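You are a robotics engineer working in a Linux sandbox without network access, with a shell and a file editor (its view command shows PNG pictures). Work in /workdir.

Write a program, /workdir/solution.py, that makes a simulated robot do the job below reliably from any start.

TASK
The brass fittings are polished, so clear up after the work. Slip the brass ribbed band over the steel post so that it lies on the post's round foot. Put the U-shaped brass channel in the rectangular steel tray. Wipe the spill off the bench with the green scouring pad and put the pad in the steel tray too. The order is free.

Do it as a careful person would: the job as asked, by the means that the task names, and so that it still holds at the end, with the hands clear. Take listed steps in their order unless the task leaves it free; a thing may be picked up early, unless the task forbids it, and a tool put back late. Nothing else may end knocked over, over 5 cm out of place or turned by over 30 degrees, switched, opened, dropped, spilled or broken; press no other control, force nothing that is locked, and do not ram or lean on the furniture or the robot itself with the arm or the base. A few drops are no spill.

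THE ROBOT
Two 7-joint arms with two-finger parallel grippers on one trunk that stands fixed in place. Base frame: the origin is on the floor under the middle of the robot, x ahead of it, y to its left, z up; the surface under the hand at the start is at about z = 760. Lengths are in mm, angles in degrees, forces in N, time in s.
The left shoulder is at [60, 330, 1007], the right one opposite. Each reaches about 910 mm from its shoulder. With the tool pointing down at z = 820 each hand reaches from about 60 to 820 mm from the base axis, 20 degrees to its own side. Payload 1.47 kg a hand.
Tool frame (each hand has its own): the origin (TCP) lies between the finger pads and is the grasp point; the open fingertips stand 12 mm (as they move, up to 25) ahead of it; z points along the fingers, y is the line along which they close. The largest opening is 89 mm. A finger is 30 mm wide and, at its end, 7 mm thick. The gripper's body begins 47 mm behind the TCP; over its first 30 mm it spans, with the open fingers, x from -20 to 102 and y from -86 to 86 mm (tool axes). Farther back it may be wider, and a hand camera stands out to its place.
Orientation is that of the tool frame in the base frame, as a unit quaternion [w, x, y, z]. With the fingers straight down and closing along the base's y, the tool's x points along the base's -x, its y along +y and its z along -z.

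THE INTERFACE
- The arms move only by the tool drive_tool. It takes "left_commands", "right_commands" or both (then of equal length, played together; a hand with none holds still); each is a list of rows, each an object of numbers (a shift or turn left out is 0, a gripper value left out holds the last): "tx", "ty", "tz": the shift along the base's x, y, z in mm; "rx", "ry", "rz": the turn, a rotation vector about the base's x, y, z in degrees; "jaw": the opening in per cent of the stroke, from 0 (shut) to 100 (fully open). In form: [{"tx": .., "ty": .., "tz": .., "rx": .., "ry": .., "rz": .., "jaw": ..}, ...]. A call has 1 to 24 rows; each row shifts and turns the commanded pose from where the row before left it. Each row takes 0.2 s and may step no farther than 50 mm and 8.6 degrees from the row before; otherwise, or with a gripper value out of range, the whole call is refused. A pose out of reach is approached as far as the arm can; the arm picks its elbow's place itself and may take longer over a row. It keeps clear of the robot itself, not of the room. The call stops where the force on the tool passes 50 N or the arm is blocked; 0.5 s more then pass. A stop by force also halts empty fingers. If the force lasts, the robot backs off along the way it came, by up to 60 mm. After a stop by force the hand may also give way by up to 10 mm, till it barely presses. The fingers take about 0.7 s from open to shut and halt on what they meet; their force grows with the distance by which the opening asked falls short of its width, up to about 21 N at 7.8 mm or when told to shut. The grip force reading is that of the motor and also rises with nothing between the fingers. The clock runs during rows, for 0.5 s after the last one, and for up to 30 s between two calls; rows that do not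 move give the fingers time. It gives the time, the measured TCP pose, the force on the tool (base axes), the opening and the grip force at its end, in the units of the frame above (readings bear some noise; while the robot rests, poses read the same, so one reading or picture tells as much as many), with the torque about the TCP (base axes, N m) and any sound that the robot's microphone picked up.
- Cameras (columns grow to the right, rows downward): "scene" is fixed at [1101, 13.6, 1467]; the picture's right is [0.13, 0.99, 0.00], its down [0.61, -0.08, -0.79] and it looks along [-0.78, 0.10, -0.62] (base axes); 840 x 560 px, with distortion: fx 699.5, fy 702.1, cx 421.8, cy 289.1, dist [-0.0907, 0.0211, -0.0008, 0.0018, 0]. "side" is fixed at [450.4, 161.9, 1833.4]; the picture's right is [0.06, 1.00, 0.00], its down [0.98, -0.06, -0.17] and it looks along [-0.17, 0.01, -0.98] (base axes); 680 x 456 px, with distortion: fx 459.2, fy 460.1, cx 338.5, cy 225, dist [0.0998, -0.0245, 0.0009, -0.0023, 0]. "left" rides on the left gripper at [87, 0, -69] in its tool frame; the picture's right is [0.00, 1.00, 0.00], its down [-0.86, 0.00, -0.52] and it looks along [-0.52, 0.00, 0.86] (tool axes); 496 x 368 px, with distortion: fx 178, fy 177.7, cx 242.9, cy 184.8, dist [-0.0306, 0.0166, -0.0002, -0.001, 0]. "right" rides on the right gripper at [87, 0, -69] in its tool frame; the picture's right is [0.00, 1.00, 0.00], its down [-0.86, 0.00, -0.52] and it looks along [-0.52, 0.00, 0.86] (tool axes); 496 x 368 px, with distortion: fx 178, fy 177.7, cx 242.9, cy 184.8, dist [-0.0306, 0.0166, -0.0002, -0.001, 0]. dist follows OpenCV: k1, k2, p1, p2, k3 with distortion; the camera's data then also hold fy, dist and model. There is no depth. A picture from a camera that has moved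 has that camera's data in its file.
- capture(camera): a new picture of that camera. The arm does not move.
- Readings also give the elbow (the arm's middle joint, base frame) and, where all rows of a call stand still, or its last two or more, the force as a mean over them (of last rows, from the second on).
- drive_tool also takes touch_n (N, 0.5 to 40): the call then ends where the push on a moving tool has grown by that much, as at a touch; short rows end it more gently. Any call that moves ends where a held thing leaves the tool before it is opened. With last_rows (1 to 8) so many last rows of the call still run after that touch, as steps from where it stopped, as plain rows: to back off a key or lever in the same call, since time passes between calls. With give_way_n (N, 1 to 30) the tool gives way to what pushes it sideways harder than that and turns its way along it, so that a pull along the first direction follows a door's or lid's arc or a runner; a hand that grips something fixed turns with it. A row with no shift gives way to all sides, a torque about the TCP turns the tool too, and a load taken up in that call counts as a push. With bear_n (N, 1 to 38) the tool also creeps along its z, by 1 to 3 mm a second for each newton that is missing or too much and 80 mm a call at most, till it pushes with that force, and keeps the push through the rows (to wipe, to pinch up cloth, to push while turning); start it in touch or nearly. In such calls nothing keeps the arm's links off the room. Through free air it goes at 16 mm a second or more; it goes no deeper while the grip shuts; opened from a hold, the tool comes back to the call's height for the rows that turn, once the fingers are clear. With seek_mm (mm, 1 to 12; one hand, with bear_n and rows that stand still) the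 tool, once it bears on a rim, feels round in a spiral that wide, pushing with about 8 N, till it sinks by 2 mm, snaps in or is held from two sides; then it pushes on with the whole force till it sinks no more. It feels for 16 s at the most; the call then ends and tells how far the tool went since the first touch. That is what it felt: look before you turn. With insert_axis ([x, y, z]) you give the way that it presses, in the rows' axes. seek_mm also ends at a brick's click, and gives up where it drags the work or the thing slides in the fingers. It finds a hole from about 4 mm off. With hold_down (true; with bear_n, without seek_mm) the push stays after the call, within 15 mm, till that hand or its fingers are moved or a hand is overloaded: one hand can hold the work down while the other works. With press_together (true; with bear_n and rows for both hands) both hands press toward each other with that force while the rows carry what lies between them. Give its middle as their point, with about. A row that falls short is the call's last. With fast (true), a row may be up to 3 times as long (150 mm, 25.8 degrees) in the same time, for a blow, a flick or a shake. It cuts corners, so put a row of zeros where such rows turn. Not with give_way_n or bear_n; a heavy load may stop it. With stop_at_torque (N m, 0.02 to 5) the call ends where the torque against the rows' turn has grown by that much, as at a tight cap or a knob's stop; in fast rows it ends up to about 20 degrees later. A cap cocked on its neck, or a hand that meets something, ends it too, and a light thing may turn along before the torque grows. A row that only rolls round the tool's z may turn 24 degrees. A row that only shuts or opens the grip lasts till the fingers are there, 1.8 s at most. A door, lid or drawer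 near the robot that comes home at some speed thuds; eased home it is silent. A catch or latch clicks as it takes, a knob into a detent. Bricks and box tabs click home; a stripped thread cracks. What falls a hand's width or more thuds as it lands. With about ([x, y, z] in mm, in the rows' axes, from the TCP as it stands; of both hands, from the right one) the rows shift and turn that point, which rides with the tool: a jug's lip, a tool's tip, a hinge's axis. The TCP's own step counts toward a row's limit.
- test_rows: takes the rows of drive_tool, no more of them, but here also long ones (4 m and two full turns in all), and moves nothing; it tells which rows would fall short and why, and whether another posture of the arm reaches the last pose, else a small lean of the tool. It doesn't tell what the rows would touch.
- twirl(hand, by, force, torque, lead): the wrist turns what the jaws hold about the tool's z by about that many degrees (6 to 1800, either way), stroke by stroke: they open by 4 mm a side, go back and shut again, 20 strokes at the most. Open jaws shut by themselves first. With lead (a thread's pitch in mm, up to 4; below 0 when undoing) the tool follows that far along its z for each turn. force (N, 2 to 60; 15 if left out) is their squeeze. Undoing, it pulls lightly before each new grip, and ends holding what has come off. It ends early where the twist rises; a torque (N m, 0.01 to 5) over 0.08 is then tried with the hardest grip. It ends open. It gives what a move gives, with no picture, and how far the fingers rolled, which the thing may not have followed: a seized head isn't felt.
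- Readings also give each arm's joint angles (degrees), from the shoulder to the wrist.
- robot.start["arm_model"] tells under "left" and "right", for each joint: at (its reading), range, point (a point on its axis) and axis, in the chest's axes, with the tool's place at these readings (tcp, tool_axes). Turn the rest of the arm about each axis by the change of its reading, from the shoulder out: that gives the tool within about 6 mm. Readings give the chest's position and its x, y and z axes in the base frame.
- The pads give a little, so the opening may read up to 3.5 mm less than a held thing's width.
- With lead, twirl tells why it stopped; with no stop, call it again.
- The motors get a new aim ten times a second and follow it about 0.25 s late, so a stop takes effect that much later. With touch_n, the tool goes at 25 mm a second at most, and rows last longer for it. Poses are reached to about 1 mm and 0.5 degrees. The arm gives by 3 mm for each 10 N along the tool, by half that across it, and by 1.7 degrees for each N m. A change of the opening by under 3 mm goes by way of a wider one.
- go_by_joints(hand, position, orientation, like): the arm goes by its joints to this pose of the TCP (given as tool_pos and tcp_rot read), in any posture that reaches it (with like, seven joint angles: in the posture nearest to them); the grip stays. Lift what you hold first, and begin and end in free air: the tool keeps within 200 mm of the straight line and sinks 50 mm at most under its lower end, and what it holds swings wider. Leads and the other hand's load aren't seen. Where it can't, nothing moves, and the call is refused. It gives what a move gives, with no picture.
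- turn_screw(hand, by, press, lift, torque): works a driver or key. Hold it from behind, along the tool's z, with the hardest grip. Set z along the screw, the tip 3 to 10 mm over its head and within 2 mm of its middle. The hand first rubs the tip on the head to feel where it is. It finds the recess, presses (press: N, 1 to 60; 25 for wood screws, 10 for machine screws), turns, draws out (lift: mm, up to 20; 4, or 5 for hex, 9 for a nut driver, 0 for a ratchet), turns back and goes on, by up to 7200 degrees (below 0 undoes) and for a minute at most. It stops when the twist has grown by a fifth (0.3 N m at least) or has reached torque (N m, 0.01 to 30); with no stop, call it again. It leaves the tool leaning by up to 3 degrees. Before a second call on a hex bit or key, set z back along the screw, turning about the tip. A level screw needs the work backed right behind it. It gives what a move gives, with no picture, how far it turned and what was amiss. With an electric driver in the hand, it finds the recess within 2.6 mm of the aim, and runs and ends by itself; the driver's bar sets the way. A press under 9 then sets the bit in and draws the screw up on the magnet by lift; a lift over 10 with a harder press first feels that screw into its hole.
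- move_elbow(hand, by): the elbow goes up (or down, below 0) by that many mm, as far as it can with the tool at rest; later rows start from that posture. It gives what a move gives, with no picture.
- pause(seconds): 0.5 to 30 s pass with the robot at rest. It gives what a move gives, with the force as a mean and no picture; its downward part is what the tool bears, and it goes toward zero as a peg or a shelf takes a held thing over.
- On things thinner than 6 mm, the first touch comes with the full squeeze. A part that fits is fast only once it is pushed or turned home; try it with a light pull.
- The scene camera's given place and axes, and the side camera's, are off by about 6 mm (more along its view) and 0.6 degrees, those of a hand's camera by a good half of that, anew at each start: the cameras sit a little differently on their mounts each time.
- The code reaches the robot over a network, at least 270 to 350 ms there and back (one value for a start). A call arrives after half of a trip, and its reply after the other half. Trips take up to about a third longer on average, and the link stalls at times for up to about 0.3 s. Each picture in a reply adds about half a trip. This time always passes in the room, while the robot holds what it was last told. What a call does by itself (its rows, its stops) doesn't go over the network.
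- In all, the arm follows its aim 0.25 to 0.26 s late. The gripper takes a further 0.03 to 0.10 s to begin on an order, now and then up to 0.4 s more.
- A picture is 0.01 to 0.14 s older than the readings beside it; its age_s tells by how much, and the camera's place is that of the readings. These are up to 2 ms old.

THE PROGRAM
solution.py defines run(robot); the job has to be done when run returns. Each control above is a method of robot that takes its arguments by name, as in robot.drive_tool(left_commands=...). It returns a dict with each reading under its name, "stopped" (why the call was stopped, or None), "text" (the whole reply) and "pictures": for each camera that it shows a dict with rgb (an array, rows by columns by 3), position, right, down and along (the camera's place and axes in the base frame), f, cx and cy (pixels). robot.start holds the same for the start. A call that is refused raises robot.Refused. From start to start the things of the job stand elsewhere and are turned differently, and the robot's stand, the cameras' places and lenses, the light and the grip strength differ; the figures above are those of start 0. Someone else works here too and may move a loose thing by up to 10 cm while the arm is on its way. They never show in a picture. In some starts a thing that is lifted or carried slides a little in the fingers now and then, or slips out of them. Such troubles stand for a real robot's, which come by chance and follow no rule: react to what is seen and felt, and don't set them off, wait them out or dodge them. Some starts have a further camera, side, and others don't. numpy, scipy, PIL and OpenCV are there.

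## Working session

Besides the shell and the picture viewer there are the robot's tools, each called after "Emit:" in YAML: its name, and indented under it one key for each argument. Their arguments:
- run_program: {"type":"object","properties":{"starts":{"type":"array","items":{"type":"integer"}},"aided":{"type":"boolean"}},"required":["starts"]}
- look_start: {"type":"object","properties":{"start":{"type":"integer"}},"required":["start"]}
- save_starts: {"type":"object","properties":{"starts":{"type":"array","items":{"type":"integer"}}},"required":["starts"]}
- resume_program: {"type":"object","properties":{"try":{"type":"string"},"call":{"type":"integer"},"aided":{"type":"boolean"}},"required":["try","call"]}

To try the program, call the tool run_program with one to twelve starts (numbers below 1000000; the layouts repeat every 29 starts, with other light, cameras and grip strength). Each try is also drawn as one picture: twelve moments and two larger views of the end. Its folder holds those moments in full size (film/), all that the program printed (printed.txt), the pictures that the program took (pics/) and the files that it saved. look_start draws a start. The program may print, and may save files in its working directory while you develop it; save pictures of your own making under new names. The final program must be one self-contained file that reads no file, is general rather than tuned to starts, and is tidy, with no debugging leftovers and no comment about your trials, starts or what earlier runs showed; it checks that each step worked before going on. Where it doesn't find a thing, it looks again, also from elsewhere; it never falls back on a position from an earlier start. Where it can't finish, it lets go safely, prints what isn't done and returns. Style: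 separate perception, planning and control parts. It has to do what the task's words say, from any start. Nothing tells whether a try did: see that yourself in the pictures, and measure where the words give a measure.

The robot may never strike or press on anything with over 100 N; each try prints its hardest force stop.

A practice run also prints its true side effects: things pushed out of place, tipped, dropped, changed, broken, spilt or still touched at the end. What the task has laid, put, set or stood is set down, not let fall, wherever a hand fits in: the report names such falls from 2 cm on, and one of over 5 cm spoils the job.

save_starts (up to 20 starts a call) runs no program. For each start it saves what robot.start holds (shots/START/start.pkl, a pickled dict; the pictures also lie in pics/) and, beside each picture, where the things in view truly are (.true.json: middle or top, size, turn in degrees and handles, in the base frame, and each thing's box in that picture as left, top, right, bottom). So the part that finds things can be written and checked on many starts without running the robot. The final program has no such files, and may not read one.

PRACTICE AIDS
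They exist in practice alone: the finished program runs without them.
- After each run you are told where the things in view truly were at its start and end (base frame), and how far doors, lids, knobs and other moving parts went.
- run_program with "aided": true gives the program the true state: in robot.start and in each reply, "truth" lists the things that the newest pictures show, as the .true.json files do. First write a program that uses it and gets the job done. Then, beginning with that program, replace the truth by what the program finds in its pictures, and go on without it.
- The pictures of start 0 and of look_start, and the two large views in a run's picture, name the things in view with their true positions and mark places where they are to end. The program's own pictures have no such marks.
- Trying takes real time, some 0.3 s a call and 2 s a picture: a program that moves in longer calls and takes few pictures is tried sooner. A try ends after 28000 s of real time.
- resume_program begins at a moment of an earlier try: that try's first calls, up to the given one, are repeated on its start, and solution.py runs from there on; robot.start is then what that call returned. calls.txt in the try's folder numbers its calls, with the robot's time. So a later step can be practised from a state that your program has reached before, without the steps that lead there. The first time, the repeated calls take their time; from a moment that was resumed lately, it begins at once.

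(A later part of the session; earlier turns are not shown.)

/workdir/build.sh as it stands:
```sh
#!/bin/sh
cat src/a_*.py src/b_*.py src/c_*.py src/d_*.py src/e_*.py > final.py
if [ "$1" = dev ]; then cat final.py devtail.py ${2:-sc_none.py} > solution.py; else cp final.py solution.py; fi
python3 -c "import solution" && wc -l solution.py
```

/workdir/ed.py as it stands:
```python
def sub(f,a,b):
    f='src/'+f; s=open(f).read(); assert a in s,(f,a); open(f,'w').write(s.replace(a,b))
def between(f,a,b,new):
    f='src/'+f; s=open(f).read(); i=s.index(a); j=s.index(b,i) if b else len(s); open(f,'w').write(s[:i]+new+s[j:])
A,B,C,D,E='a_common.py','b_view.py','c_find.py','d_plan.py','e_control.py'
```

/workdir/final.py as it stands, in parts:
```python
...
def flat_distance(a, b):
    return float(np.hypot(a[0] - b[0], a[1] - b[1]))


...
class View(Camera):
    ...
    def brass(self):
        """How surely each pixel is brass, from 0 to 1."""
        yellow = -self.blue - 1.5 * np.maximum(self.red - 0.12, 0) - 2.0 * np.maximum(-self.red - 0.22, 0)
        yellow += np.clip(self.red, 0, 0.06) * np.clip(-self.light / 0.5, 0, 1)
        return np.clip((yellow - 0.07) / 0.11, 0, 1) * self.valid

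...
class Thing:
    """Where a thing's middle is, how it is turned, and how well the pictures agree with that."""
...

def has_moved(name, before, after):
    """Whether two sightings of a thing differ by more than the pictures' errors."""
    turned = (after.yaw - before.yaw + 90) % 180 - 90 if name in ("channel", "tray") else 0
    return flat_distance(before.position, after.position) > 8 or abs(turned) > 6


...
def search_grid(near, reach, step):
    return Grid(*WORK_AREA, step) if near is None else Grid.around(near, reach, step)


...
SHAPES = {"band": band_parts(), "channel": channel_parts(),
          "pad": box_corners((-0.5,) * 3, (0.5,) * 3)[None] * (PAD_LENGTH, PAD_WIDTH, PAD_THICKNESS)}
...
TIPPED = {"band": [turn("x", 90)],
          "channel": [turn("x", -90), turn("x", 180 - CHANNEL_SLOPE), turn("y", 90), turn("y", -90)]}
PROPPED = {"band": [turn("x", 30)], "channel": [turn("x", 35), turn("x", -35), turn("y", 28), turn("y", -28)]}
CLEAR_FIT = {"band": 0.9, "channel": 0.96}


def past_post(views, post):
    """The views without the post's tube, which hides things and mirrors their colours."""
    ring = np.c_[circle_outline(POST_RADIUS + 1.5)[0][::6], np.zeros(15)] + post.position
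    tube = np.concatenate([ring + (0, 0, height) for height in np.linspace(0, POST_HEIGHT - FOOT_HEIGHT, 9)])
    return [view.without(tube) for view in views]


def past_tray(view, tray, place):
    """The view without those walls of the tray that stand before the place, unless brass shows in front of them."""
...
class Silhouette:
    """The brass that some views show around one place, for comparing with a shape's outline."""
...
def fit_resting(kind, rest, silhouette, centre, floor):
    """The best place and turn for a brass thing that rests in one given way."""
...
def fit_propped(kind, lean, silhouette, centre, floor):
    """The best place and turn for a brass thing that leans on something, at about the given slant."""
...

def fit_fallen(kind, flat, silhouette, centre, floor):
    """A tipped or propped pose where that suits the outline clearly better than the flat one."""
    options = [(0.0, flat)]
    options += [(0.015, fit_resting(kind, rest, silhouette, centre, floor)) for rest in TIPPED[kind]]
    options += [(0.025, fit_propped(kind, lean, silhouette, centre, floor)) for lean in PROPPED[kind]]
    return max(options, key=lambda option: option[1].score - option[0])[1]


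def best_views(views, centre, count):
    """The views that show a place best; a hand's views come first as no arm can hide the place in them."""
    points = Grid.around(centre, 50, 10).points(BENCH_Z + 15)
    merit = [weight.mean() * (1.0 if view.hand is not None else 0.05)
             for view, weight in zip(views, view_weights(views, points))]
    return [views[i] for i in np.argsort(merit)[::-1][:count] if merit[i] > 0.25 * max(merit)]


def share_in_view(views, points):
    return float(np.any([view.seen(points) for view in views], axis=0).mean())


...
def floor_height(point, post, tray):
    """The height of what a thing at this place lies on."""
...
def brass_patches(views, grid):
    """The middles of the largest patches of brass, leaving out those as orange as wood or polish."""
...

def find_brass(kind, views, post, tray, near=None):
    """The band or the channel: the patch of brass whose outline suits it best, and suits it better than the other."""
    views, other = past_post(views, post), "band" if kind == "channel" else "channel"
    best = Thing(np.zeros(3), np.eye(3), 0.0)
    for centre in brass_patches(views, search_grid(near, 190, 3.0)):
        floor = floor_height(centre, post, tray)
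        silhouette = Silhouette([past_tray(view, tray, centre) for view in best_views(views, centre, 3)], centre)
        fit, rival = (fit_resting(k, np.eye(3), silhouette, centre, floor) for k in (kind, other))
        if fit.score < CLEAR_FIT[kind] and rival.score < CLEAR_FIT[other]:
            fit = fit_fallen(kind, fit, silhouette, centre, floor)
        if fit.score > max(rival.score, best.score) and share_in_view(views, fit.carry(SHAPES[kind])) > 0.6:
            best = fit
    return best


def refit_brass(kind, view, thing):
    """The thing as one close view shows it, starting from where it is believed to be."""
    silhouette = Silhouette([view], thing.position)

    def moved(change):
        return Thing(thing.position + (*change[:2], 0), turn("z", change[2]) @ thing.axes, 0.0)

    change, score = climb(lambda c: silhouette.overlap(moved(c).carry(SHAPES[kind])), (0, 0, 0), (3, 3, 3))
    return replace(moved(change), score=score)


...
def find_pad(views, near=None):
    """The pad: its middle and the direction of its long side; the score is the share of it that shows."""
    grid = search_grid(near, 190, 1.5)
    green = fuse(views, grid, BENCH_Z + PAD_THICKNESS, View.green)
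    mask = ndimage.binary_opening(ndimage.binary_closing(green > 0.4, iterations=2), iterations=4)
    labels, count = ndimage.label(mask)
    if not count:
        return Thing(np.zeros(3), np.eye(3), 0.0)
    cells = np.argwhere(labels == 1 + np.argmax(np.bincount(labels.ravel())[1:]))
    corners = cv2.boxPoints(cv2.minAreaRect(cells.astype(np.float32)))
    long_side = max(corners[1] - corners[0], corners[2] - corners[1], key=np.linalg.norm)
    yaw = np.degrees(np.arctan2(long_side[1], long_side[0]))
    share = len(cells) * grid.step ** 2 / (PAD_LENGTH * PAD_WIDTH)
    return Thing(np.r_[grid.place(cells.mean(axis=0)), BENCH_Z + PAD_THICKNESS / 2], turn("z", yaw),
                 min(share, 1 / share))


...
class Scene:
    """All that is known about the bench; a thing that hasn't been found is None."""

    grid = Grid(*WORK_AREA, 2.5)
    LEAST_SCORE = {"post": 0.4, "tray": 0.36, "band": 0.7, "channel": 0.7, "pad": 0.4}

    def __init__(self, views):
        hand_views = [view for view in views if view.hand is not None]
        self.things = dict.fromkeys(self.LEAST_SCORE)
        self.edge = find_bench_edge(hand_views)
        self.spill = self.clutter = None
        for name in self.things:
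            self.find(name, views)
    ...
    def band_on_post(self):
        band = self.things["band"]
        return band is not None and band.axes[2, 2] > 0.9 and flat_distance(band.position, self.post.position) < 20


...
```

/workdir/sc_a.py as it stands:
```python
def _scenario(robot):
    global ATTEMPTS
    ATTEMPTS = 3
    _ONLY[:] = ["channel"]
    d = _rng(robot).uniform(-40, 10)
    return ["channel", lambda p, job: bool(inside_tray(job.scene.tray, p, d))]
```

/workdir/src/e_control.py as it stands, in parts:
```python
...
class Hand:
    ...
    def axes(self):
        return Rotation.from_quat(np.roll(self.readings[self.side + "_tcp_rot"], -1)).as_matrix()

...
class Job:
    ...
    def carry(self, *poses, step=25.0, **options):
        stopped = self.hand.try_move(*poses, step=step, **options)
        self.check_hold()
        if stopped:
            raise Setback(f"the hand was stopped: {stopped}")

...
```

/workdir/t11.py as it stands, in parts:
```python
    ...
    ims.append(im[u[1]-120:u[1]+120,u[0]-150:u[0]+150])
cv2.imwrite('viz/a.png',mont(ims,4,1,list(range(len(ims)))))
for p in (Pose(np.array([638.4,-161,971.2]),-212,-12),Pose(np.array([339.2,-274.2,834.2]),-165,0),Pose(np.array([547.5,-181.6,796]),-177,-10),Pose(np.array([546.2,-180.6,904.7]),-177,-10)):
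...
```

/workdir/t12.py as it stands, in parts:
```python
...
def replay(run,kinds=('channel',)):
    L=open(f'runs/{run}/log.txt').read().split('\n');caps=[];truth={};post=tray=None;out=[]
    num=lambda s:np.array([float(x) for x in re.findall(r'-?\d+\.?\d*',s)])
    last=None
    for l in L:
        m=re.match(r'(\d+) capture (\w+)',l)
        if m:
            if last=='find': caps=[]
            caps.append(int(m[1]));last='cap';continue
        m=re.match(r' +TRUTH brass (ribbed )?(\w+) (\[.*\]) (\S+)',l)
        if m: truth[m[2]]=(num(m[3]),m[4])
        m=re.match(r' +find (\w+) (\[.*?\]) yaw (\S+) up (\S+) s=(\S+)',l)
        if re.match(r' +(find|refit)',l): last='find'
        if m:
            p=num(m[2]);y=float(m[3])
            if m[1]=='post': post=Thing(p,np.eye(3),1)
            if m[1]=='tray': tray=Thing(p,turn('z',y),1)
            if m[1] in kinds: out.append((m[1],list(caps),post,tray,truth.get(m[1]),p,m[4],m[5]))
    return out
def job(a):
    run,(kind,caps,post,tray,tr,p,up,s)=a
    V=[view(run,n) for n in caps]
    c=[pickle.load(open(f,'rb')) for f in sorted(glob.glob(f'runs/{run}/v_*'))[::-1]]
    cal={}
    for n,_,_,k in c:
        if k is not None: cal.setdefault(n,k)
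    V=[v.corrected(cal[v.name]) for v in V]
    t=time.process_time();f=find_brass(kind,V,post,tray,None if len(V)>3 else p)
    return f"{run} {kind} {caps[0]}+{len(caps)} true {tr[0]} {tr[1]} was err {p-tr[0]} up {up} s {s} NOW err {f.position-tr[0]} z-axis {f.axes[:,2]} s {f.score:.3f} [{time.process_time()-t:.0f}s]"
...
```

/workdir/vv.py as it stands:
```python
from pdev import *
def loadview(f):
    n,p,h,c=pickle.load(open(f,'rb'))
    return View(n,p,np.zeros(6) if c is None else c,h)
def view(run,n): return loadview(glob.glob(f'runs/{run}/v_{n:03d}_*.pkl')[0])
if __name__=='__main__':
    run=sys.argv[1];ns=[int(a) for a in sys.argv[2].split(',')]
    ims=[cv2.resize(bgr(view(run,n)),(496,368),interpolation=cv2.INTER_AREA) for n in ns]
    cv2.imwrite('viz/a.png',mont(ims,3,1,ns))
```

```bash
cd /workdir && cat > p4.py <<'EOF'
from ed import *
between(C,'def fit_fallen','def best_views','''def fit_fallen(kind, silhouette, centre, floor):
    """The best tipped or propped pose; its score is marked down, so that it has to beat a flat one clearly."""
    options = [(0.015, fit_resting(kind, rest, silhouette, centre, floor)) for rest in TIPPED[kind]]
    options += [(0.025, fit_propped(kind, lean, silhouette, centre, floor)) for lean in PROPPED[kind]]
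    return max((replace(fit, score=fit.score - doubt) for doubt, fit in options), key=lambda fit: fit.score)


''')
between(C,'def find_brass','def refit_brass','''def fit_patch(views, centre, post, tray):
    """The best fits of the band and of the channel to one patch of brass."""
    floor = floor_height(centre, post, tray)
    silhouette = Silhouette([past_tray(view, tray, centre) for view in best_views(views, centre, 3)], centre)
    fits = {kind: fit_resting(kind, np.eye(3), silhouette, centre, floor) for kind in CLEAR_FIT}
    if all(fit.score < CLEAR_FIT[kind] for kind, fit in fits.items()):
        fits = {kind: max(fit, fit_fallen(kind, silhouette, centre, floor), key=lambda thing: thing.score)
                for kind, fit in fits.items()}
    return {kind: fit if share_in_view(views, fit.carry(SHAPES[kind])) > 0.6 else UNSEEN for kind, fit in fits.items()}


def find_brass(kind, views, post, tray, near=None):
    """The band or the channel, with the patches of brass dealt out to the two so that both are suited best."""
    views, other = past_post(views, post), "band" if kind == "channel" else "channel"
    patches = [fit_patch(views, centre, post, tray) for centre in brass_patches(views, search_grid(near, 190, 3.0))]
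    patches += [dict.fromkeys(CLEAR_FIT, UNSEEN)] * 2
    pairs = [(first[kind], second[other]) for first, second in itertools.permutations(patches, 2)]
    return max(pairs, key=lambda pair: sum(max(fit.score, POOREST_FIT) for fit in pair))[0]


''')
sub(C,'CLEAR_FIT = {"band": 0.9, "channel": 0.96}\n','CLEAR_FIT = {"band": 0.9, "channel": 0.96}\nPOOREST_FIT = 0.7\n')
sub(C,'"band": 0.7, "channel": 0.7,','"band": POOREST_FIT, "channel": POOREST_FIT,')
sub(C,'''def has_moved(''','''UNSEEN = Thing(np.zeros(3), np.eye(3), 0.0)


def has_moved(''')
sub(C,"        return Thing(np.zeros(3), np.eye(3), 0.0)\n","        return UNSEEN\n")
EOF
python3 p4.py; sed -i 's/^    return f"{run} {kind}.*/    e=np.abs(f.position-tr[0]).max()\n    return f"{\x27BAD\x27 if e>3.5 else \x27ok\x27} {run} {kind} {caps[0]}+{len(caps)} true {tr[0]} was err {p-tr[0]} s {s} NOW err {f.position-tr[0]} up {f.axes[2,2]:.2f} s {f.score:.3f} [{time.process_time()-t:.0f}s]"/' t12.py; export OMP_NUM_THREADS=1; python3 t12.py channel,band $(ls runs | grep -E "^01[23]") > viz/reg.txt; grep -c ^ok viz/reg.txt; grep BAD viz/reg.txt; awk '{for(i=1;i<=NF;i++) if($i=="s") s=$(i+1); if (s<0.87) print}' viz/reg.txt
```

```text
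122
BAD 012_start14 channel 47+1 true [406. -56. 800.] was err [-16.4  -2.1 -16. ] s 0.96 NOW err [-16.2  -1.9 -16. ] up 1.00 s 0.960 [4s]
BAD 012_start14 channel 50+1 true [406. -56. 800.] was err [-16.4  -2.6 -16. ] s 0.96 NOW err [-16.7  -2.8 -16. ] up 1.00 s 0.956 [4s]
BAD 012_start14 channel 74+1 true [406. -56. 800.] was err [-15.8  -1.7 -16. ] s 0.96 NOW err [-15.8  -1.5 -16. ] up 1.00 s 0.960 [0s]
BAD 012_start14 channel 77+1 true [406. -56. 800.] was err [-16.1  -1.9 -16. ] s 0.96 NOW err [-16.   -1.9 -16. ] up 1.00 s 0.959 [3s]
BAD 012_start15 channel 46+1 true [338.   1. 798.] was err [ -2.1 -15.6 -18. ] s 0.97 NOW err [ -1.9 -15.6 -18. ] up 1.00 s 0.965 [0s]
BAD 012_start15 channel 55+1 true [338.   1. 798.] was err [ -2.7 -15.  -18. ] s 0.96 NOW err [ -2.6 -15.1 -18. ] up 1.00 s 0.962 [0s]
BAD 012_start29 channel 55+1 true [343. -36. 796.] was err [ -2.1  -2.1 -16. ] s 0.95 NOW err [ -2.1  -2.2 -16. ] up 1.00 s 0.953 [3s]
BAD 012_start29 channel 58+1 true [343. -36. 796.] was err [ -2.   -1.8 -16. ] s 0.95 NOW err [ -1.9  -2.  -16. ] up 1.00 s 0.952 [3s]
BAD 013_start14 band 67+2 true [550.  91. 781.] was err [-125.5 -167.5   13.4] s 0.96 NOW err [-550.  -91. -781.] up 1.00 s 0.000 [2s]
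BAD 013_start15 band 67+2 true [500.  91. 781.] was err [-0.6  0.2  0. ] s 0.91 NOW err [-1.  35.6 22.7] up 0.50 s 0.565 [8s]
BAD 013_start16 band 65+2 true [550.  91. 781.] was err [0.  1.4 0. ] s 0.90 NOW err [-5.1 42.9 22.5] up 0.52 s 0.535 [7s]
BAD 013_start17 band 60+2 true [550.  91. 781.] was err [0.2 1.  0. ] s 0.90 NOW err [-5.6 38.4 22.7] up 0.52 s 0.585 [9s]
BAD 013_start18 band 61+2 true [549.  93. 781.] was err [ 0.1 -0.5  0. ] s 0.90 NOW err [-3.9 29.7 21.4] up 0.65 s 0.588 [7s]
BAD 013_start19 band 63+2 true [499.  41. 781.] was err [-0.8  0.4  0. ] s 0.89 NOW err [ 3.5 41.7 22.5] up 0.52 s 0.539 [7s]
BAD 013_start32 band 65+2 true [501.  92. 781.] was err [-123.7 -184.7   12.7] s 0.95 NOW err [-123.2 -188.1   11.2] up 0.91 s 0.902 [3s]
BAD 013_start33 band 61+2 true [550.  41. 781.] was err [ 0.2 -1.5  0. ] s 0.87 NOW err [-550.  -41. -781.] up 1.00 s 0.000 [5s]
ok 012_start18 band 4+6 true [440. 405. 775.] was err [ 0.1 -0.6  0. ] s 0.83 NOW err [ 0.1 -0.6  0. ] up 1.00 s 0.830 [7s]
BAD 013_start14 band 67+2 true [550.  91. 781.] was err [-125.5 -167.5   13.4] s 0.96 NOW err [-550.  -91. -781.] up 1.00 s 0.000 [2s]
ok 013_start14 band 82+6 true [550.  91. 781.] was err [-0.3 -1.1  0. ] s 0.85 NOW err [-0.3 -1.1  0. ] up 1.00 s 0.853 [7s]
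ok 013_start14 band 178+6 true [550.  91. 781.] was err [-0.8 -1.3  0. ] s 0.85 NOW err [-0.8 -1.3  0. ] up 1.00 s 0.847 [8s]
BAD 013_start15 band 67+2 true [500.  91. 781.] was err [-0.6  0.2  0. ] s 0.91 NOW err [-1.  35.6 22.7] up 0.50 s 0.565 [8s]
BAD 013_start16 band 65+2 true [550.  91. 781.] was err [0.  1.4 0. ] s 0.90 NOW err [-5.1 42.9 22.5] up 0.52 s 0.535 [7s]
BAD 013_start17 band 60+2 true [550.  91. 781.] was err [0.2 1.  0. ] s 0.90 NOW err [-5.6 38.4 22.7] up 0.52 s 0.585 [9s]
ok 013_start18 band 4+6 true [440. 405. 775.] was err [ 0.  -0.4  0. ] s 0.83 NOW err [-0.  -0.4  0. ] up 1.00 s 0.830 [5s]
BAD 013_start18 band 61+2 true [549.  93. 781.] was err [ 0.1 -0.5  0. ] s 0.90 NOW err [-3.9 29.7 21.4] up 0.65 s 0.588 [7s]
BAD 013_start19 band 63+2 true [499.  41. 781.] was err [-0.8  0.4  0. ] s 0.89 NOW err [ 3.5 41.7 22.5] up 0.52 s 0.539 [7s]
BAD 013_start33 band 61+2 true [550.  41. 781.] was err [ 0.2 -1.5  0. ] s 0.87 NOW err [-550.  -41. -781.] up 1.00 s 0.000 [5s]
```

```bash
cd /workdir && sed -i "s/ +(find|refit)'/ +(find|refit|held|wet)'/" t12.py; export OMP_NUM_THREADS=1; python3 t12.py band $(ls runs | grep -E "^013") | grep "+1 "
```

```text
BAD 013_start14 band 78+1 true [550.  91. 781.] was err [-125.5 -167.5   13.4] s 0.96 NOW err [-125.4 -167.4   13.5] up 0.87 s 0.938 [3s]
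ok 013_start15 band 77+1 true [500.  91. 781.] was err [-0.6  0.2  0. ] s 0.91 NOW err [-0.9  0.3  0. ] up 1.00 s 0.907 [1s]
ok 013_start16 band 75+1 true [550.  91. 781.] was err [0.  1.4 0. ] s 0.90 NOW err [0.  1.2 0. ] up 1.00 s 0.899 [3s]
ok 013_start17 band 71+1 true [550.  91. 781.] was err [0.2 1.  0. ] s 0.90 NOW err [0.1 0.9 0. ] up 1.00 s 0.897 [3s]
ok 013_start18 band 71+1 true [549.  93. 781.] was err [ 0.1 -0.5  0. ] s 0.90 NOW err [-0.5 -0.5  0. ] up 1.00 s 0.892 [3s]
ok 013_start19 band 73+1 true [499.  41. 781.] was err [-0.8  0.4  0. ] s 0.89 NOW err [-0.6  0.5  0. ] up 1.00 s 0.891 [3s]
ok 013_start32 band 75+1 true [501.  92. 781.] was err [-123.7 -184.7   12.7] s 0.95 NOW err [-0.9 -0.5  0. ] up 1.00 s 0.903 [1s]
ok 013_start33 band 71+1 true [550.  41. 781.] was err [ 0.2 -1.5  0. ] s 0.87 NOW err [ 0.3 -0.9  0. ] up 1.00 s 0.872 [3s]
```

```bash
cd /workdir && cat > t13.py <<'EOF'
from t12 import *
run='013_start14'
for kind,caps,post,tray,tr,p,up,s in replay(run,('band',)):
    if caps[0]!=78: continue
    V=past_post([view(run,n) for n in caps],post)
    for near in (p,post.position):
      for c in brass_patches(V,search_grid(near,190,3.0)):
        print(c,{k:(f.position,round(f.score,3),round(f.axes[2,2],2)) for k,f in fit_patch(V,c,post,tray).items()})
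    v=V[0];cv2.imwrite('viz/a.png',np.hstack([bgr(v),cv2.cvtColor((v.brass()*200+v.valid*55).astype(np.uint8),cv2.COLOR_GRAY2BGR)]))
EOF
python3 t13.py
```

```text
[ 426.5 -113.5  775. ] {'band': (array([424.64, -76.36, 794.47]), 0.938, np.float64(0.87)), 'channel': (array([0., 0., 0.]), 0.0, np.float64(1.0))}
[549.5  81.5 775. ] {'band': (array([549.9 ,  89.37, 781.  ]), 0.813, np.float64(1.0)), 'channel': (array([0., 0., 0.]), 0.0, np.float64(1.0))}
[ 429.9 -104.1  775. ] {'band': (array([424.57, -76.22, 794.49]), 0.938, np.float64(0.87)), 'channel': (array([0., 0., 0.]), 0.0, np.float64(1.0))}
[549.9  90.9 775. ] {'band': (array([549.83,  89.42, 781.  ]), 0.813, np.float64(1.0)), 'channel': (array([0., 0., 0.]), 0.0, np.float64(1.0))}
```

View /workdir/viz/a.png

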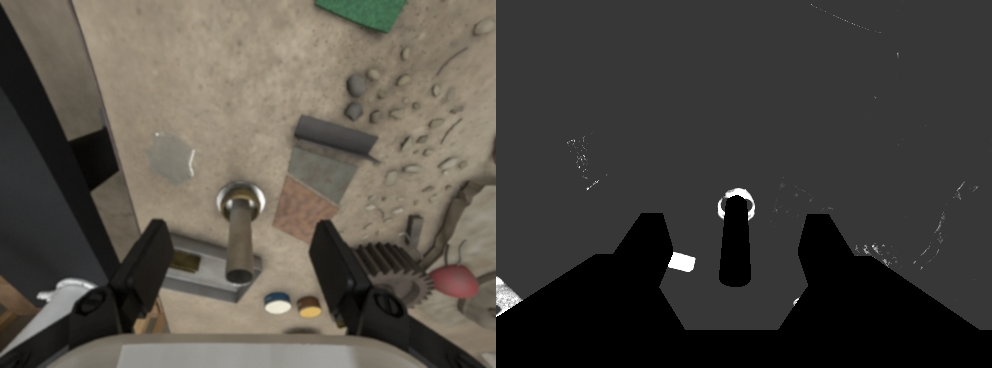

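```bash
cd /workdir && cat > p5.py <<'EOF'
from ed import *
between(C,'''    if all(fit.score < CLEAR_FIT[kind]''','def refit_brass','''    if any(fit.score > CLEAR_FIT[kind] for kind, fit in fits.items()):
        return fits
    return {kind: max(fit, fit_fallen(kind, silhouette, centre, floor), key=lambda thing: thing.score)
            for kind, fit in fits.items()}


def find_brass(kind, views, post, tray, near=None):
    """The band or the channel, with the patches of brass dealt out to the two so that both are suited best."""
    views, other = past_post(views, post), "band" if kind == "channel" else "channel"
    patches = [fit_patch(views, centre, post, tray) for centre in brass_patches(views, search_grid(near, 190, 3.0))
               if near is None or flat_distance(centre, near) < 135]
    patches += [dict.fromkeys(CLEAR_FIT, UNSEEN)] * 2
    pairs = [(first[kind], second[other]) for first, second in itertools.permutations(patches, 2)]
    best, _ = max(pairs, key=lambda pair: sum(max(fit.score, POOREST_FIT) for fit in pair))
    return best if share_in_view(views, best.carry(SHAPES[kind])) > 0.6 else UNSEEN


''')
EOF
python3 p5.py; sed -i 's/None if len(V)>3 else p)/None if len(V)>3 else tr[0])/' t12.py; export OMP_NUM_THREADS=1; timeout 570 python3 t12.py channel,band $(ls runs | grep -E "^013") > viz/reg.txt; grep -c ^ok viz/reg.txt; grep BAD viz/reg.txt;  awk '{for(i=1;i<=NF;i++) if($i=="s") s=$(i+1); if (s<0.87) print}' viz/reg.txt
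```

```text
68
ok 013_start14 band 78+1 true [550.  91. 781.] was err [-125.5 -167.5   13.4] s 0.96 NOW err [-0.  -1.5  0. ] up 1.00 s 0.813 [1s]
ok 013_start14 band 82+6 true [550.  91. 781.] was err [-0.3 -1.1  0. ] s 0.85 NOW err [-0.3 -1.1  0. ] up 1.00 s 0.853 [7s]
ok 013_start14 band 178+6 true [550.  91. 781.] was err [-0.8 -1.3  0. ] s 0.85 NOW err [-0.8 -1.3  0. ] up 1.00 s 0.847 [7s]
ok 013_start18 band 4+6 true [440. 405. 775.] was err [ 0.  -0.4  0. ] s 0.83 NOW err [-0.  -0.4  0. ] up 1.00 s 0.830 [5s]
```

```bash
cd /workdir && cat > p6.py <<'EOF'
from ed import *
sub(C,"band.axes[2, 2] > 0.9 and flat_distance(band.position, self.post.position) < 20","flat_distance(band.position, self.post.position) < 20")
EOF
python3 p6.py; cat > moved.py <<'EOF'
import re,sys,glob
import numpy as np
for f in sorted(g for a in sys.argv[1:] for g in glob.glob(f'runs/{a}*/log.txt')):
    T={};held=set();out=[]
    for l in open(f):
        m=re.match(r' +TRUTH (.*?) (\[.*\])',l)
        if m:
            p=np.array(eval(m[2]));n=m[1].split()[-1]
            if n in T and n not in held and np.abs(p-T[n]).max()>5: out.append(f'{n} {T[n]}->{p}')
            T[n]=p
        m=re.match(r' +plan_(\w+)_grasp',l)
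        if m: cur=m[1]
        if '[0.0]' in l and 'drive' in l: held.add(cur)
    if out: print(f,out)
EOF
python3 moved.py 008 009 010 011 012 013; ./build.sh dev sc_a.py
```

```text
runs/008_start1/log.txt ['pad [720. 369. 765.]->[464. 102. 870.]', 'pad [464. 102. 870.]->[439.   4. 870.]', 'pad [439.   4. 870.]->[466. 103. 869.]', 'pad [466. 103. 869.]->[440.   6. 870.]', 'pad [440.   6. 870.]->[465. 103. 870.]', 'pad [465. 103. 870.]->[439.   7. 871.]', 'pad [439.   7. 871.]->[464. 103. 870.]', 'pad [464. 103. 870.]->[438.   6. 871.]', 'pad [438.   6. 871.]->[ 549. -182.  870.]', 'pad [ 549. -182.  870.]->[ 551. -189.  772.]']
runs/008_start2/log.txt ['pad [670. 419. 765.]->[414. 153. 867.]', 'pad [414. 153. 867.]->[387.  57. 868.]', 'pad [387.  57. 868.]->[415. 155. 868.]', 'pad [415. 155. 868.]->[390.  56. 872.]', 'pad [390.  56. 872.]->[417. 156. 867.]', 'pad [417. 156. 867.]->[391.  60. 868.]', 'pad [391.  60. 868.]->[416. 155. 869.]', 'pad [416. 155. 869.]->[390.  58. 870.]', 'pad [390.  58. 870.]->[ 503. -189.  873.]', 'pad [ 503. -189.  873.]->[ 504. -191.  770.]']
runs/008_start3/log.txt ['pad [620. 419. 765.]->[366. 154. 871.]', 'pad [366. 154. 871.]->[341.  55. 870.]', 'pad [341.  55. 870.]->[367. 155. 869.]', 'pad [367. 155. 869.]->[340.  58. 871.]', 'pad [340.  58. 871.]->[367. 155. 870.]', 'pad [367. 155. 870.]->[338.  59. 870.]', 'pad [338.  59. 870.]->[367. 154. 870.]', 'pad [367. 154. 870.]->[342.  58. 870.]', 'pad [342.  58. 870.]->[ 465. -175.  871.]', 'pad [ 465. -175.  871.]->[ 465. -179.  771.]']
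runs/008_start4/log.txt ['pad [670. 369. 765.]->[414. 105. 865.]', 'pad [414. 105. 865.]->[388.   8. 865.]', 'pad [388.   8. 865.]->[416. 103. 868.]', 'pad [416. 103. 868.]->[390.   7. 867.]', 'pad [390.   7. 867.]->[418. 105. 869.]', 'pad [418. 105. 869.]->[393.   9. 868.]', 'pad [393.   9. 868.]->[ 491. -170.  869.]', 'pad [ 491. -170.  869.]->[ 486. -180.  772.]']
runs/009_start10/log.txt ['pad [720. 419. 765.]->[470. 155. 870.]', 'pad [470. 155. 870.]->[471.  54. 870.]', 'pad [471.  54. 870.]->[470. 154. 870.]', 'pad [470. 154. 870.]->[471.  54. 869.]', 'pad [471.  54. 869.]->[470. 154. 873.]', 'pad [470. 154. 873.]->[470.  55. 872.]', 'pad [470.  55. 872.]->[ 536. -210.  873.]', 'pad [ 536. -210.  873.]->[ 531. -209.  774.]']
runs/009_start11/log.txt ['pad [669. 419. 765.]->[417. 154. 870.]', 'pad [417. 154. 870.]->[390.  56. 871.]', 'pad [390.  56. 871.]->[417. 154. 871.]', 'pad [417. 154. 871.]->[391.  57. 870.]', 'pad [391.  57. 870.]->[417. 155. 870.]', 'pad [417. 155. 870.]->[390.  59. 872.]', 'pad [390.  59. 872.]->[ 396. -195.  870.]', 'pad [ 396. -195.  870.]->[ 398. -197.  772.]']
runs/009_start12/log.txt ['pad [719. 469. 765.]->[470. 202. 870.]', 'pad [470. 202. 870.]->[469. 100. 868.]', 'pad [469. 100. 868.]->[469. 201. 870.]', 'pad [469. 201. 870.]->[467. 101. 870.]', 'pad [467. 101. 870.]->[470. 201. 868.]', 'pad [470. 201. 868.]->[470. 102. 871.]', 'pad [470. 102. 871.]->[531. -61. 869.]', 'pad [531. -61. 869.]->[532. -63. 771.]']
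runs/009_start5/log.txt ['pad [620. 419. 765.]->[368. 152. 868.]', 'pad [368. 152. 868.]->[340.  56. 869.]', 'pad [340.  56. 869.]->[367. 154. 868.]', 'pad [367. 154. 868.]->[341.  58. 869.]', 'pad [341.  58. 869.]->[368. 156. 872.]', 'pad [368. 156. 872.]->[342.  61. 871.]', 'pad [342.  61. 871.]->[369. 156. 869.]', 'pad [369. 156. 869.]->[344.  60. 870.]', 'pad [344.  60. 870.]->[ 459. -181.  870.]', 'pad [ 459. -181.  870.]->[ 459. -186.  772.]']
runs/009_start6/log.txt ['pad [669. 369. 765.]->[416. 104. 871.]', 'pad [416. 104. 871.]->[389.   8. 870.]', 'pad [389.   8. 870.]->[415. 105. 872.]', 'pad [415. 105. 872.]->[390.   9. 872.]', 'pad [390.   9. 872.]->[416. 104. 869.]', 'pad [416. 104. 869.]->[391.   9. 869.]', 'pad [391.   9. 869.]->[ 490. -163.  870.]', 'pad [ 490. -163.  870.]->[ 490. -167.  772.]']
runs/009_start7/log.txt ['pad [670. 419. 765.]->[415. 154. 868.]', 'pad [415. 154. 868.]->[389.  58. 869.]', 'pad [389.  58. 869.]->[415. 154. 871.]', 'pad [415. 154. 871.]->[390.  58. 871.]', 'pad [390.  58. 871.]->[416. 155. 871.]', 'pad [416. 155. 871.]->[389.  59. 871.]', 'pad [389.  59. 871.]->[ 521. -183.  871.]', 'pad [ 521. -183.  871.]->[ 518. -191.  772.]']
runs/009_start8/log.txt ['pad [670. 469. 765.]->[421. 205. 869.]', 'pad [421. 205. 869.]->[420. 104. 867.]', 'pad [420. 104. 867.]->[419. 208. 868.]', 'pad [419. 208. 868.]->[419. 107. 866.]', 'pad [419. 107. 866.]->[421. 206. 868.]', 'pad [421. 206. 868.]->[421. 104. 867.]', 'pad [421. 104. 867.]->[420. 208. 869.]', 'pad [420. 208. 869.]->[422. 107. 869.]', 'pad [422. 107. 869.]->[420. 208. 868.]', 'pad [420. 208. 868.]->[419. 108. 867.]', 'pad [419. 108. 867.]->[ 432. -156.  869.]', 'pad [ 432. -156.  869.]->[ 438. -162.  770.]', 'pad [ 438. -162.  770.]->[421. 205. 874.]', 'pad [421. 205. 874.]->[419.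 105. 874.]', 'pad [419. 105. 874.]->[ 432. -159.  874.]', 'pad [ 432. -159.  874.]->[ 438. -164.  771.]']
runs/009_start9/log.txt ['pad [669. 419. 765.]->[418. 156. 869.]', 'pad [418. 156. 869.]->[392.  59. 868.]', 'pad [392.  59. 868.]->[414. 157. 866.]', 'pad [414. 157. 866.]->[387.  61. 866.]', 'pad [387.  61. 866.]->[417. 158. 868.]', 'pad [417. 158. 868.]->[390.  60. 868.]', 'pad [390.  60. 868.]->[415. 157. 869.]', 'pad [415. 157. 869.]->[391.  61. 869.]', 'pad [391.  61. 869.]->[416. 157. 869.]', 'pad [416. 157. 869.]->[390.  61. 868.]', 'pad [390.  61. 868.]->[ 440. -235.  869.]', 'pad [ 440. -235.  869.]->[ 440. -243.  770.]', 'pad [ 440. -243.  770.]->[410. 155. 870.]', 'pad [410. 155. 870.]->[385.  59. 870.]', 'pad [385.  59. 870.]->[ 438. -233.  869.]', 'pad [ 438. -233.  869.]->[ 438. -226.  772.]']
runs/010_start13/log.txt ['pad [620. 419. 765.]->[366. 158. 869.]', 'pad [366. 158. 869.]->[337.  58. 871.]', 'pad [337.  58. 871.]->[367. 156. 870.]', 'pad [367. 156. 870.]->[343.  60. 873.]', 'pad [343.  60. 873.]->[368. 154. 869.]', 'pad [368. 154. 869.]->[343.  59. 869.]', 'pad [343.  59. 869.]->[ 447. -217.  872.]', 'pad [ 447. -217.  872.]->[ 444. -220.  771.]']
runs/011_start15/log.txt ['tray [ 413. -159.  780.]->[ 416. -167.  780.]']
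runs/011_start29/log.txt ['tray [ 397. -144.  780.]->[ 393. -263.  827.]', 'tray [ 393. -263.  827.]->[ 395. -264.  780.]', 'tray [ 395. -264.  780.]->[ 392. -383.  827.]', 'tray [ 392. -383.  827.]->[ 297. -465.  873.]']
runs/013_start14/log.txt ['pad [670. 419. 765.]->[419. 158. 870.]', 'pad [419. 158. 870.]->[394.  59. 870.]', 'pad [394.  59. 870.]->[417. 154. 870.]', 'pad [417. 154. 870.]->[391.  55. 871.]', 'pad [391.  55. 871.]->[418. 155. 872.]', 'pad [418. 155. 872.]->[391.  61. 872.]', 'pad [391.  61. 872.]->[416. 157. 870.]', 'pad [416. 157. 870.]->[390.  61. 871.]', 'pad [390.  61. 871.]->[ 519. -148.  838.]', 'pad [ 519. -148.  838.]->[ 520. -155.  771.]']
runs/013_start15/log.txt ['pad [620. 419. 765.]->[365. 154. 869.]', 'pad [365. 154. 869.]->[339.  58. 870.]', 'pad [339.  58. 870.]->[366. 155. 869.]', 'pad [366. 155. 869.]->[339.  58. 870.]', 'pad [339.  58. 870.]->[366. 155. 871.]', 'pad [366. 155. 871.]->[339.  57. 871.]', 'pad [339.  57. 871.]->[ 420. -236.  843.]', 'pad [ 420. -236.  843.]->[ 418. -229.  843.]', 'pad [ 418. -229.  843.]->[ 420. -231.  771.]']
runs/013_start16/log.txt ['pad [670. 419. 765.]->[418. 155. 870.]', 'pad [418. 155. 870.]->[390.  58. 872.]', 'pad [390.  58. 872.]->[416. 155. 869.]', 'pad [416. 155. 869.]->[391.  59. 869.]', 'pad [391.  59. 869.]->[418. 155. 871.]', 'pad [418. 155. 871.]->[390.  59. 869.]', 'pad [390.  59. 869.]->[ 470. -202.  839.]', 'pad [ 470. -202.  839.]->[ 470. -202.  772.]']
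runs/013_start17/log.txt ['pad [669. 419. 765.]->[415. 155. 870.]', 'pad [415. 155. 870.]->[388.  58. 869.]', 'pad [388.  58. 869.]->[414. 153. 869.]', 'pad [414. 153. 869.]->[389.  58. 870.]', 'pad [389.  58. 870.]->[416. 154. 871.]', 'pad [416. 154. 871.]->[389.  57. 872.]', 'pad [389.  57. 872.]->[415. 153. 871.]', 'pad [415. 153. 871.]->[391.  57. 871.]', 'pad [391.  57. 871.]->[ 409. -169.  840.]', 'pad [ 409. -169.  840.]->[ 407. -177.  773.]']
runs/013_start18/log.txt ['pad [670. 419. 765.]->[414. 154. 869.]', 'pad [414. 154. 869.]->[389.  57. 870.]', 'pad [389.  57. 870.]->[416. 153. 870.]', 'pad [416. 153. 870.]->[390.  57. 870.]', 'pad [390.  57. 870.]->[415. 153. 869.]', 'pad [415. 153. 869.]->[389.  57. 869.]', 'pad [389.  57. 869.]->[ 460. -201.  840.]', 'pad [ 460. -201.  840.]->[ 467. -204.  773.]']
runs/013_start19/log.txt ['pad [620. 369. 765.]->[365. 102. 869.]', 'pad [365. 102. 869.]->[341.   7. 869.]', 'pad [341.   7. 869.]->[366. 104. 869.]', 'pad [366. 104. 869.]->[341.   7. 870.]', 'pad [341.   7. 870.]->[365. 103. 871.]', 'pad [365. 103. 871.]->[339.   6. 873.]', 'pad [339.   6. 873.]->[ 403. -254.  841.]', 'pad [ 403. -254.  841.]->[ 400. -258.  772.]']
runs/013_start32/log.txt ['pad [620. 419. 765.]->[368. 155. 869.]', 'pad [368. 155. 869.]->[342.  58. 869.]', 'pad [342.  58. 869.]->[365. 153. 869.]', 'pad [365. 153. 869.]->[340.  56. 870.]', 'pad [340.  56. 870.]->[367. 154. 871.]', 'pad [367. 154. 871.]->[342.  59. 872.]', 'pad [342.  59. 872.]->[ 466. -173.  842.]', 'pad [ 466. -173.  842.]->[ 465. -179.  772.]']
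runs/013_start33/log.txt ['pad [670. 369. 765.]->[415. 104. 870.]', 'pad [415. 104. 870.]->[389.   7. 870.]', 'pad [389.   7. 870.]->[415. 105. 871.]', 'pad [415. 105. 871.]->[389.   7. 870.]', 'pad [389.   7. 870.]->[415. 103. 870.]', 'pad [415. 103. 870.]->[389.   6. 870.]', 'pad [389.   6. 870.]->[ 486. -173.  839.]', 'pad [ 486. -173.  839.]->[ 488. -177.  772.]']
1644 solution.py
```

Emit:
run_program:
  starts: [14,29,31,34]
  aided: true

```text
start 14: the program ran to its end; ended at 197 s after 91 calls; force stops 0; side effects: none; picture: runs/014_start14/film.png
truly, at the start (base frame, mm): brass ribbed band middle [556.0, 479.0, 775.0], turned 85.0 degrees; ring post top [550.0, 90.0, 766.0], turned -90.0 degrees; brass channel middle [530.0, 208.0, 780.0], turned -49.0 degrees; steel tray middle [472.0, -130.0, 780.0], turned 163.0 degrees; scouring pad middle [670.0, 419.0, 765.0]; steel tray top [472.0, -130.0, 764.0], turned 73.0 degrees; ring post middle [550.0, 90.0, 843.0], turned -90.0 degrees; rusty plate middle [696.0, 68.0, 761.0], turned -90.0 degrees; scrap plate middle [696.0, 158.0, 761.0], turned -90.0 degrees; cement flake middle [795.0, 20.0, 762.0], turned 29.0 degrees; angle iron middle [699.0, 241.0, 777.0], turned 171.0 degrees; polish tin middle [700.0, -290.0, 774.0], turned -90.0 degrees
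truly, at the end (base frame, mm): brass ribbed band middle [556.0, 479.0, 775.0], turned 85.0 degrees; ring post top [550.0, 90.0, 766.0], turned -90.0 degrees; brass channel middle [411.0, -150.0, 784.0], turned -9.0 degrees; steel tray middle [468.0, -157.0, 780.0], turned 170.0 degrees; scouring pad middle [670.0, 419.0, 765.0]; steel tray top [468.0, -157.0, 764.0], turned 80.0 degrees; stone chip middle [709.0, 458.0, 765.0], turned -161.0 degrees; stone chip middle [698.0, 315.0, 767.0], turned -33.0 degrees; stone chip middle [718.0, 332.0, 764.0], turned -17.0 degrees; stone chip middle [710.0, 280.0, 768.0], turned -59.0 degrees; stone chip middle [751.0, 358.0, 763.0], turned -40.0 degrees; angle iron middle [699.0, 241.0, 777.0], turned 171.0 degrees; stone chip middle [765.0, 415.0, 762.0], turned -72.0 degrees; stone chip middle [745.0, 309.0, 763.0], turned 16.0 degrees; stone chip middle [767.0, 329.0, 763.0], turned -1.0 degrees; stone chip middle [749.0, 277.0, 765.0], turned -80.0 degrees
Setback: the channel has slipped from the fingers
The job is done.

start 29: the program ran to its end; ended at 329 s after 124 calls; force stops 0; side effects: none; picture: runs/014_start29/film.png
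truly, at the start (base frame, mm): brass ribbed band middle [399.0, 459.0, 775.0], turned 39.0 degrees; ring post top [500.0, 40.0, 766.0], turned -90.0 degrees; brass channel middle [393.0, 247.0, 780.0], turned 4.0 degrees; steel tray middle [397.0, -144.0, 780.0], turned 14.0 degrees; scouring pad middle [619.0, 369.0, 765.0]; steel tray top [397.0, -144.0, 764.0], turned -76.0 degrees; ring post middle [500.0, 40.0, 843.0], turned -90.0 degrees; rusty plate middle [646.0, 18.0, 761.0], turned -90.0 degrees; scrap plate middle [646.0, 108.0, 761.0], turned -90.0 degrees; angle iron middle [649.0, 191.0, 777.0], turned 171.0 degrees; cement flake middle [776.0, 50.0, 762.0], turned 13.0 degrees; cement flake middle [770.0, 75.0, 761.0], turned 40.0 degrees; stone chip middle [660.0, 230.0, 768.0], turned -59.0 degrees; stone chip middle [648.0, 266.0, 767.0], turned -33.0 degrees; cement flake middle [743.0, 150.0, 762.0], turned -1.0 degrees; cement flake middle [798.0, -4.0, 762.0], turned 48.0 degrees
truly, at the end (base frame, mm): brass ribbed band middle [399.0, 459.0, 775.0], turned 39.0 degrees; ring post top [500.0, 40.0, 766.0], turned -90.0 degrees; brass channel middle [320.0, -161.0, 794.0], turned 103.0 degrees; steel tray middle [397.0, -144.0, 780.0], turned 14.0 degrees; scouring pad middle [619.0, 369.0, 765.0]; stone chip middle [659.0, 409.0, 765.0], turned -161.0 degrees; stone chip middle [648.0, 266.0, 767.0], turned -33.0 degrees; stone chip middle [668.0, 282.0, 764.0], turned -17.0 degrees; stone chip middle [617.0, 617.0, 763.0], turned 69.0 degrees; stone chip middle [660.0, 230.0, 768.0], turned -59.0 degrees; stone chip middle [640.0, 628.0, 764.0], turned -32.0 degrees; sheet offcut middle [602.0, 652.0, 761.0], turned -90.0 degrees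; stone chip middle [717.0, 279.0, 763.0], turned -1.0 degrees; angle iron middle [649.0, 191.0, 777.0], turned 171.0 degrees; stone chip middle [699.0, 227.0, 765.0], turned -80.0 degrees; stone chip middle [641.0, 673.0, 766.0], turned -1.0 degrees
Setback: the channel has slipped from the fingers
Setback: from close by the channel doesn't lie as it seemed to
The job is done.

start 31: the program ran to its end; ended at 194 s after 87 calls; force stops 0; side effects: none; picture: runs/014_start31/film.png
truly, at the start (base frame, mm): brass ribbed band middle [557.0, 228.0, 775.0], turned 66.0 degrees; ring post top [550.0, 90.0, 766.0], turned -90.0 degrees; brass channel middle [417.0, 319.0, 780.0], turned 89.0 degrees; steel tray middle [469.0, -164.0, 780.0], turned 146.0 degrees; scouring pad middle [670.0, 419.0, 765.0]; steel tray top [469.0, -164.0, 764.0], turned 56.0 degrees; ring post middle [550.0, 90.0, 843.0], turned -90.0 degrees; stone chip middle [698.0, 315.0, 767.0], turned -33.0 degrees; angle iron middle [699.0, 241.0, 777.0], turned 171.0 degrees; stone chip middle [710.0, 280.0, 768.0], turned -59.0 degrees; stone chip middle [718.0, 332.0, 764.0], turned -17.0 degrees; stone chip middle [708.0, 394.0, 763.0], turned -125.0 degrees; scrap plate middle [696.0, 158.0, 761.0], turned -90.0 degrees; rusty plate middle [696.0, 68.0, 761.0], turned -90.0 degrees; stone chip middle [745.0, 309.0, 763.0], turned 16.0 degrees; stone chip middle [709.0, 458.0, 765.0], turned -161.0 degrees
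truly, at the end (base frame, mm): brass ribbed band middle [557.0, 228.0, 775.0], turned 66.0 degrees; ring post top [550.0, 90.0, 766.0], turned -90.0 degrees; brass channel middle [430.0, -132.0, 784.0], turned 60.0 degrees; steel tray middle [469.0, -164.0, 780.0], turned 146.0 degrees; scouring pad middle [670.0, 419.0, 765.0]; steel tray top [469.0, -164.0, 764.0], turned 56.0 degrees; stone chip middle [708.0, 394.0, 763.0], turned -125.0 degrees; stone chip middle [709.0, 458.0, 765.0], turned -161.0 degrees; stone chip middle [698.0, 315.0, 767.0], turned -33.0 degrees; stone chip middle [718.0, 332.0, 764.0], turned -17.0 degrees; stone chip middle [710.0, 280.0, 768.0], turned -59.0 degrees; stone chip middle [751.0, 358.0, 763.0], turned -40.0 degrees; angle iron middle [699.0, 241.0, 777.0], turned 171.0 degrees; stone chip middle [765.0, 415.0, 762.0], turned -72.0 degrees; stone chip middle [745.0, 309.0, 763.0], turned 16.0 degrees; stone chip middle [767.0, 329.0, 763.0], turned -1.0 degrees
Setback: the channel has slipped from the fingers
The job is done.

start 34: the program ran to its end; ended at 255 s after 117 calls; force stops 0; side effects: none; picture: runs/014_start34/film.png
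truly, at the start (base frame, mm): brass ribbed band middle [477.0, 463.0, 775.0], turned 134.0 degrees; ring post top [500.0, 90.0, 766.0], turned -90.0 degrees; brass channel middle [346.0, 300.0, 780.0], turned -144.0 degrees; steel tray middle [406.0, -181.0, 780.0], turned 3.0 degrees; scouring pad middle [619.0, 419.0, 765.0]; steel tray top [406.0, -181.0, 764.0], turned -87.0 degrees; ring post middle [500.0, 90.0, 843.0], turned -90.0 degrees; rusty plate middle [646.0, 68.0, 761.0], turned -90.0 degrees; stone chip middle [658.0, 395.0, 763.0], turned -125.0 degrees; stone chip middle [648.0, 316.0, 767.0], turned -33.0 degrees; stone chip middle [659.0, 459.0, 765.0], turned -161.0 degrees; stone chip middle [668.0, 332.0, 764.0], turned -17.0 degrees; stone chip middle [660.0, 280.0, 768.0], turned -59.0 degrees; scrap plate middle [646.0, 158.0, 761.0], turned -90.0 degrees; angle iron middle [649.0, 241.0, 777.0], turned 171.0 degrees; stone chip middle [701.0, 358.0, 763.0], turned -40.0 degrees
truly, at the end (base frame, mm): brass ribbed band middle [477.0, 463.0, 775.0], turned 134.0 degrees; ring post top [500.0, 90.0, 766.0], turned -90.0 degrees; brass channel middle [346.0, -185.0, 784.0], turned -177.0 degrees; steel tray middle [406.0, -181.0, 780.0], turned 3.0 degrees; scouring pad middle [619.0, 419.0, 765.0]; steel tray top [406.0, -181.0, 764.0], turned -87.0 degrees; stone chip middle [658.0, 395.0, 763.0], turned -125.0 degrees; stone chip middle [659.0, 459.0, 765.0], turned -161.0 degrees; stone chip middle [648.0, 316.0, 767.0], turned -33.0 degrees; stone chip middle [668.0, 332.0, 764.0], turned -17.0 degrees; stone chip middle [660.0, 280.0, 768.0], turned -59.0 degrees; stone chip middle [701.0, 358.0, 763.0], turned -40.0 degrees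; stone chip middle [715.0, 415.0, 762.0], turned -72.0 degrees; stone chip middle [695.0, 309.0, 763.0], turned 16.0 degrees; angle iron middle [649.0, 241.0, 777.0], turned 171.0 degrees; stone chip middle [717.0, 329.0, 763.0], turned -1.0 degrees
Setback: the channel has slipped from the fingers
Setback: the hand has no room at the channel
The job is done.
```

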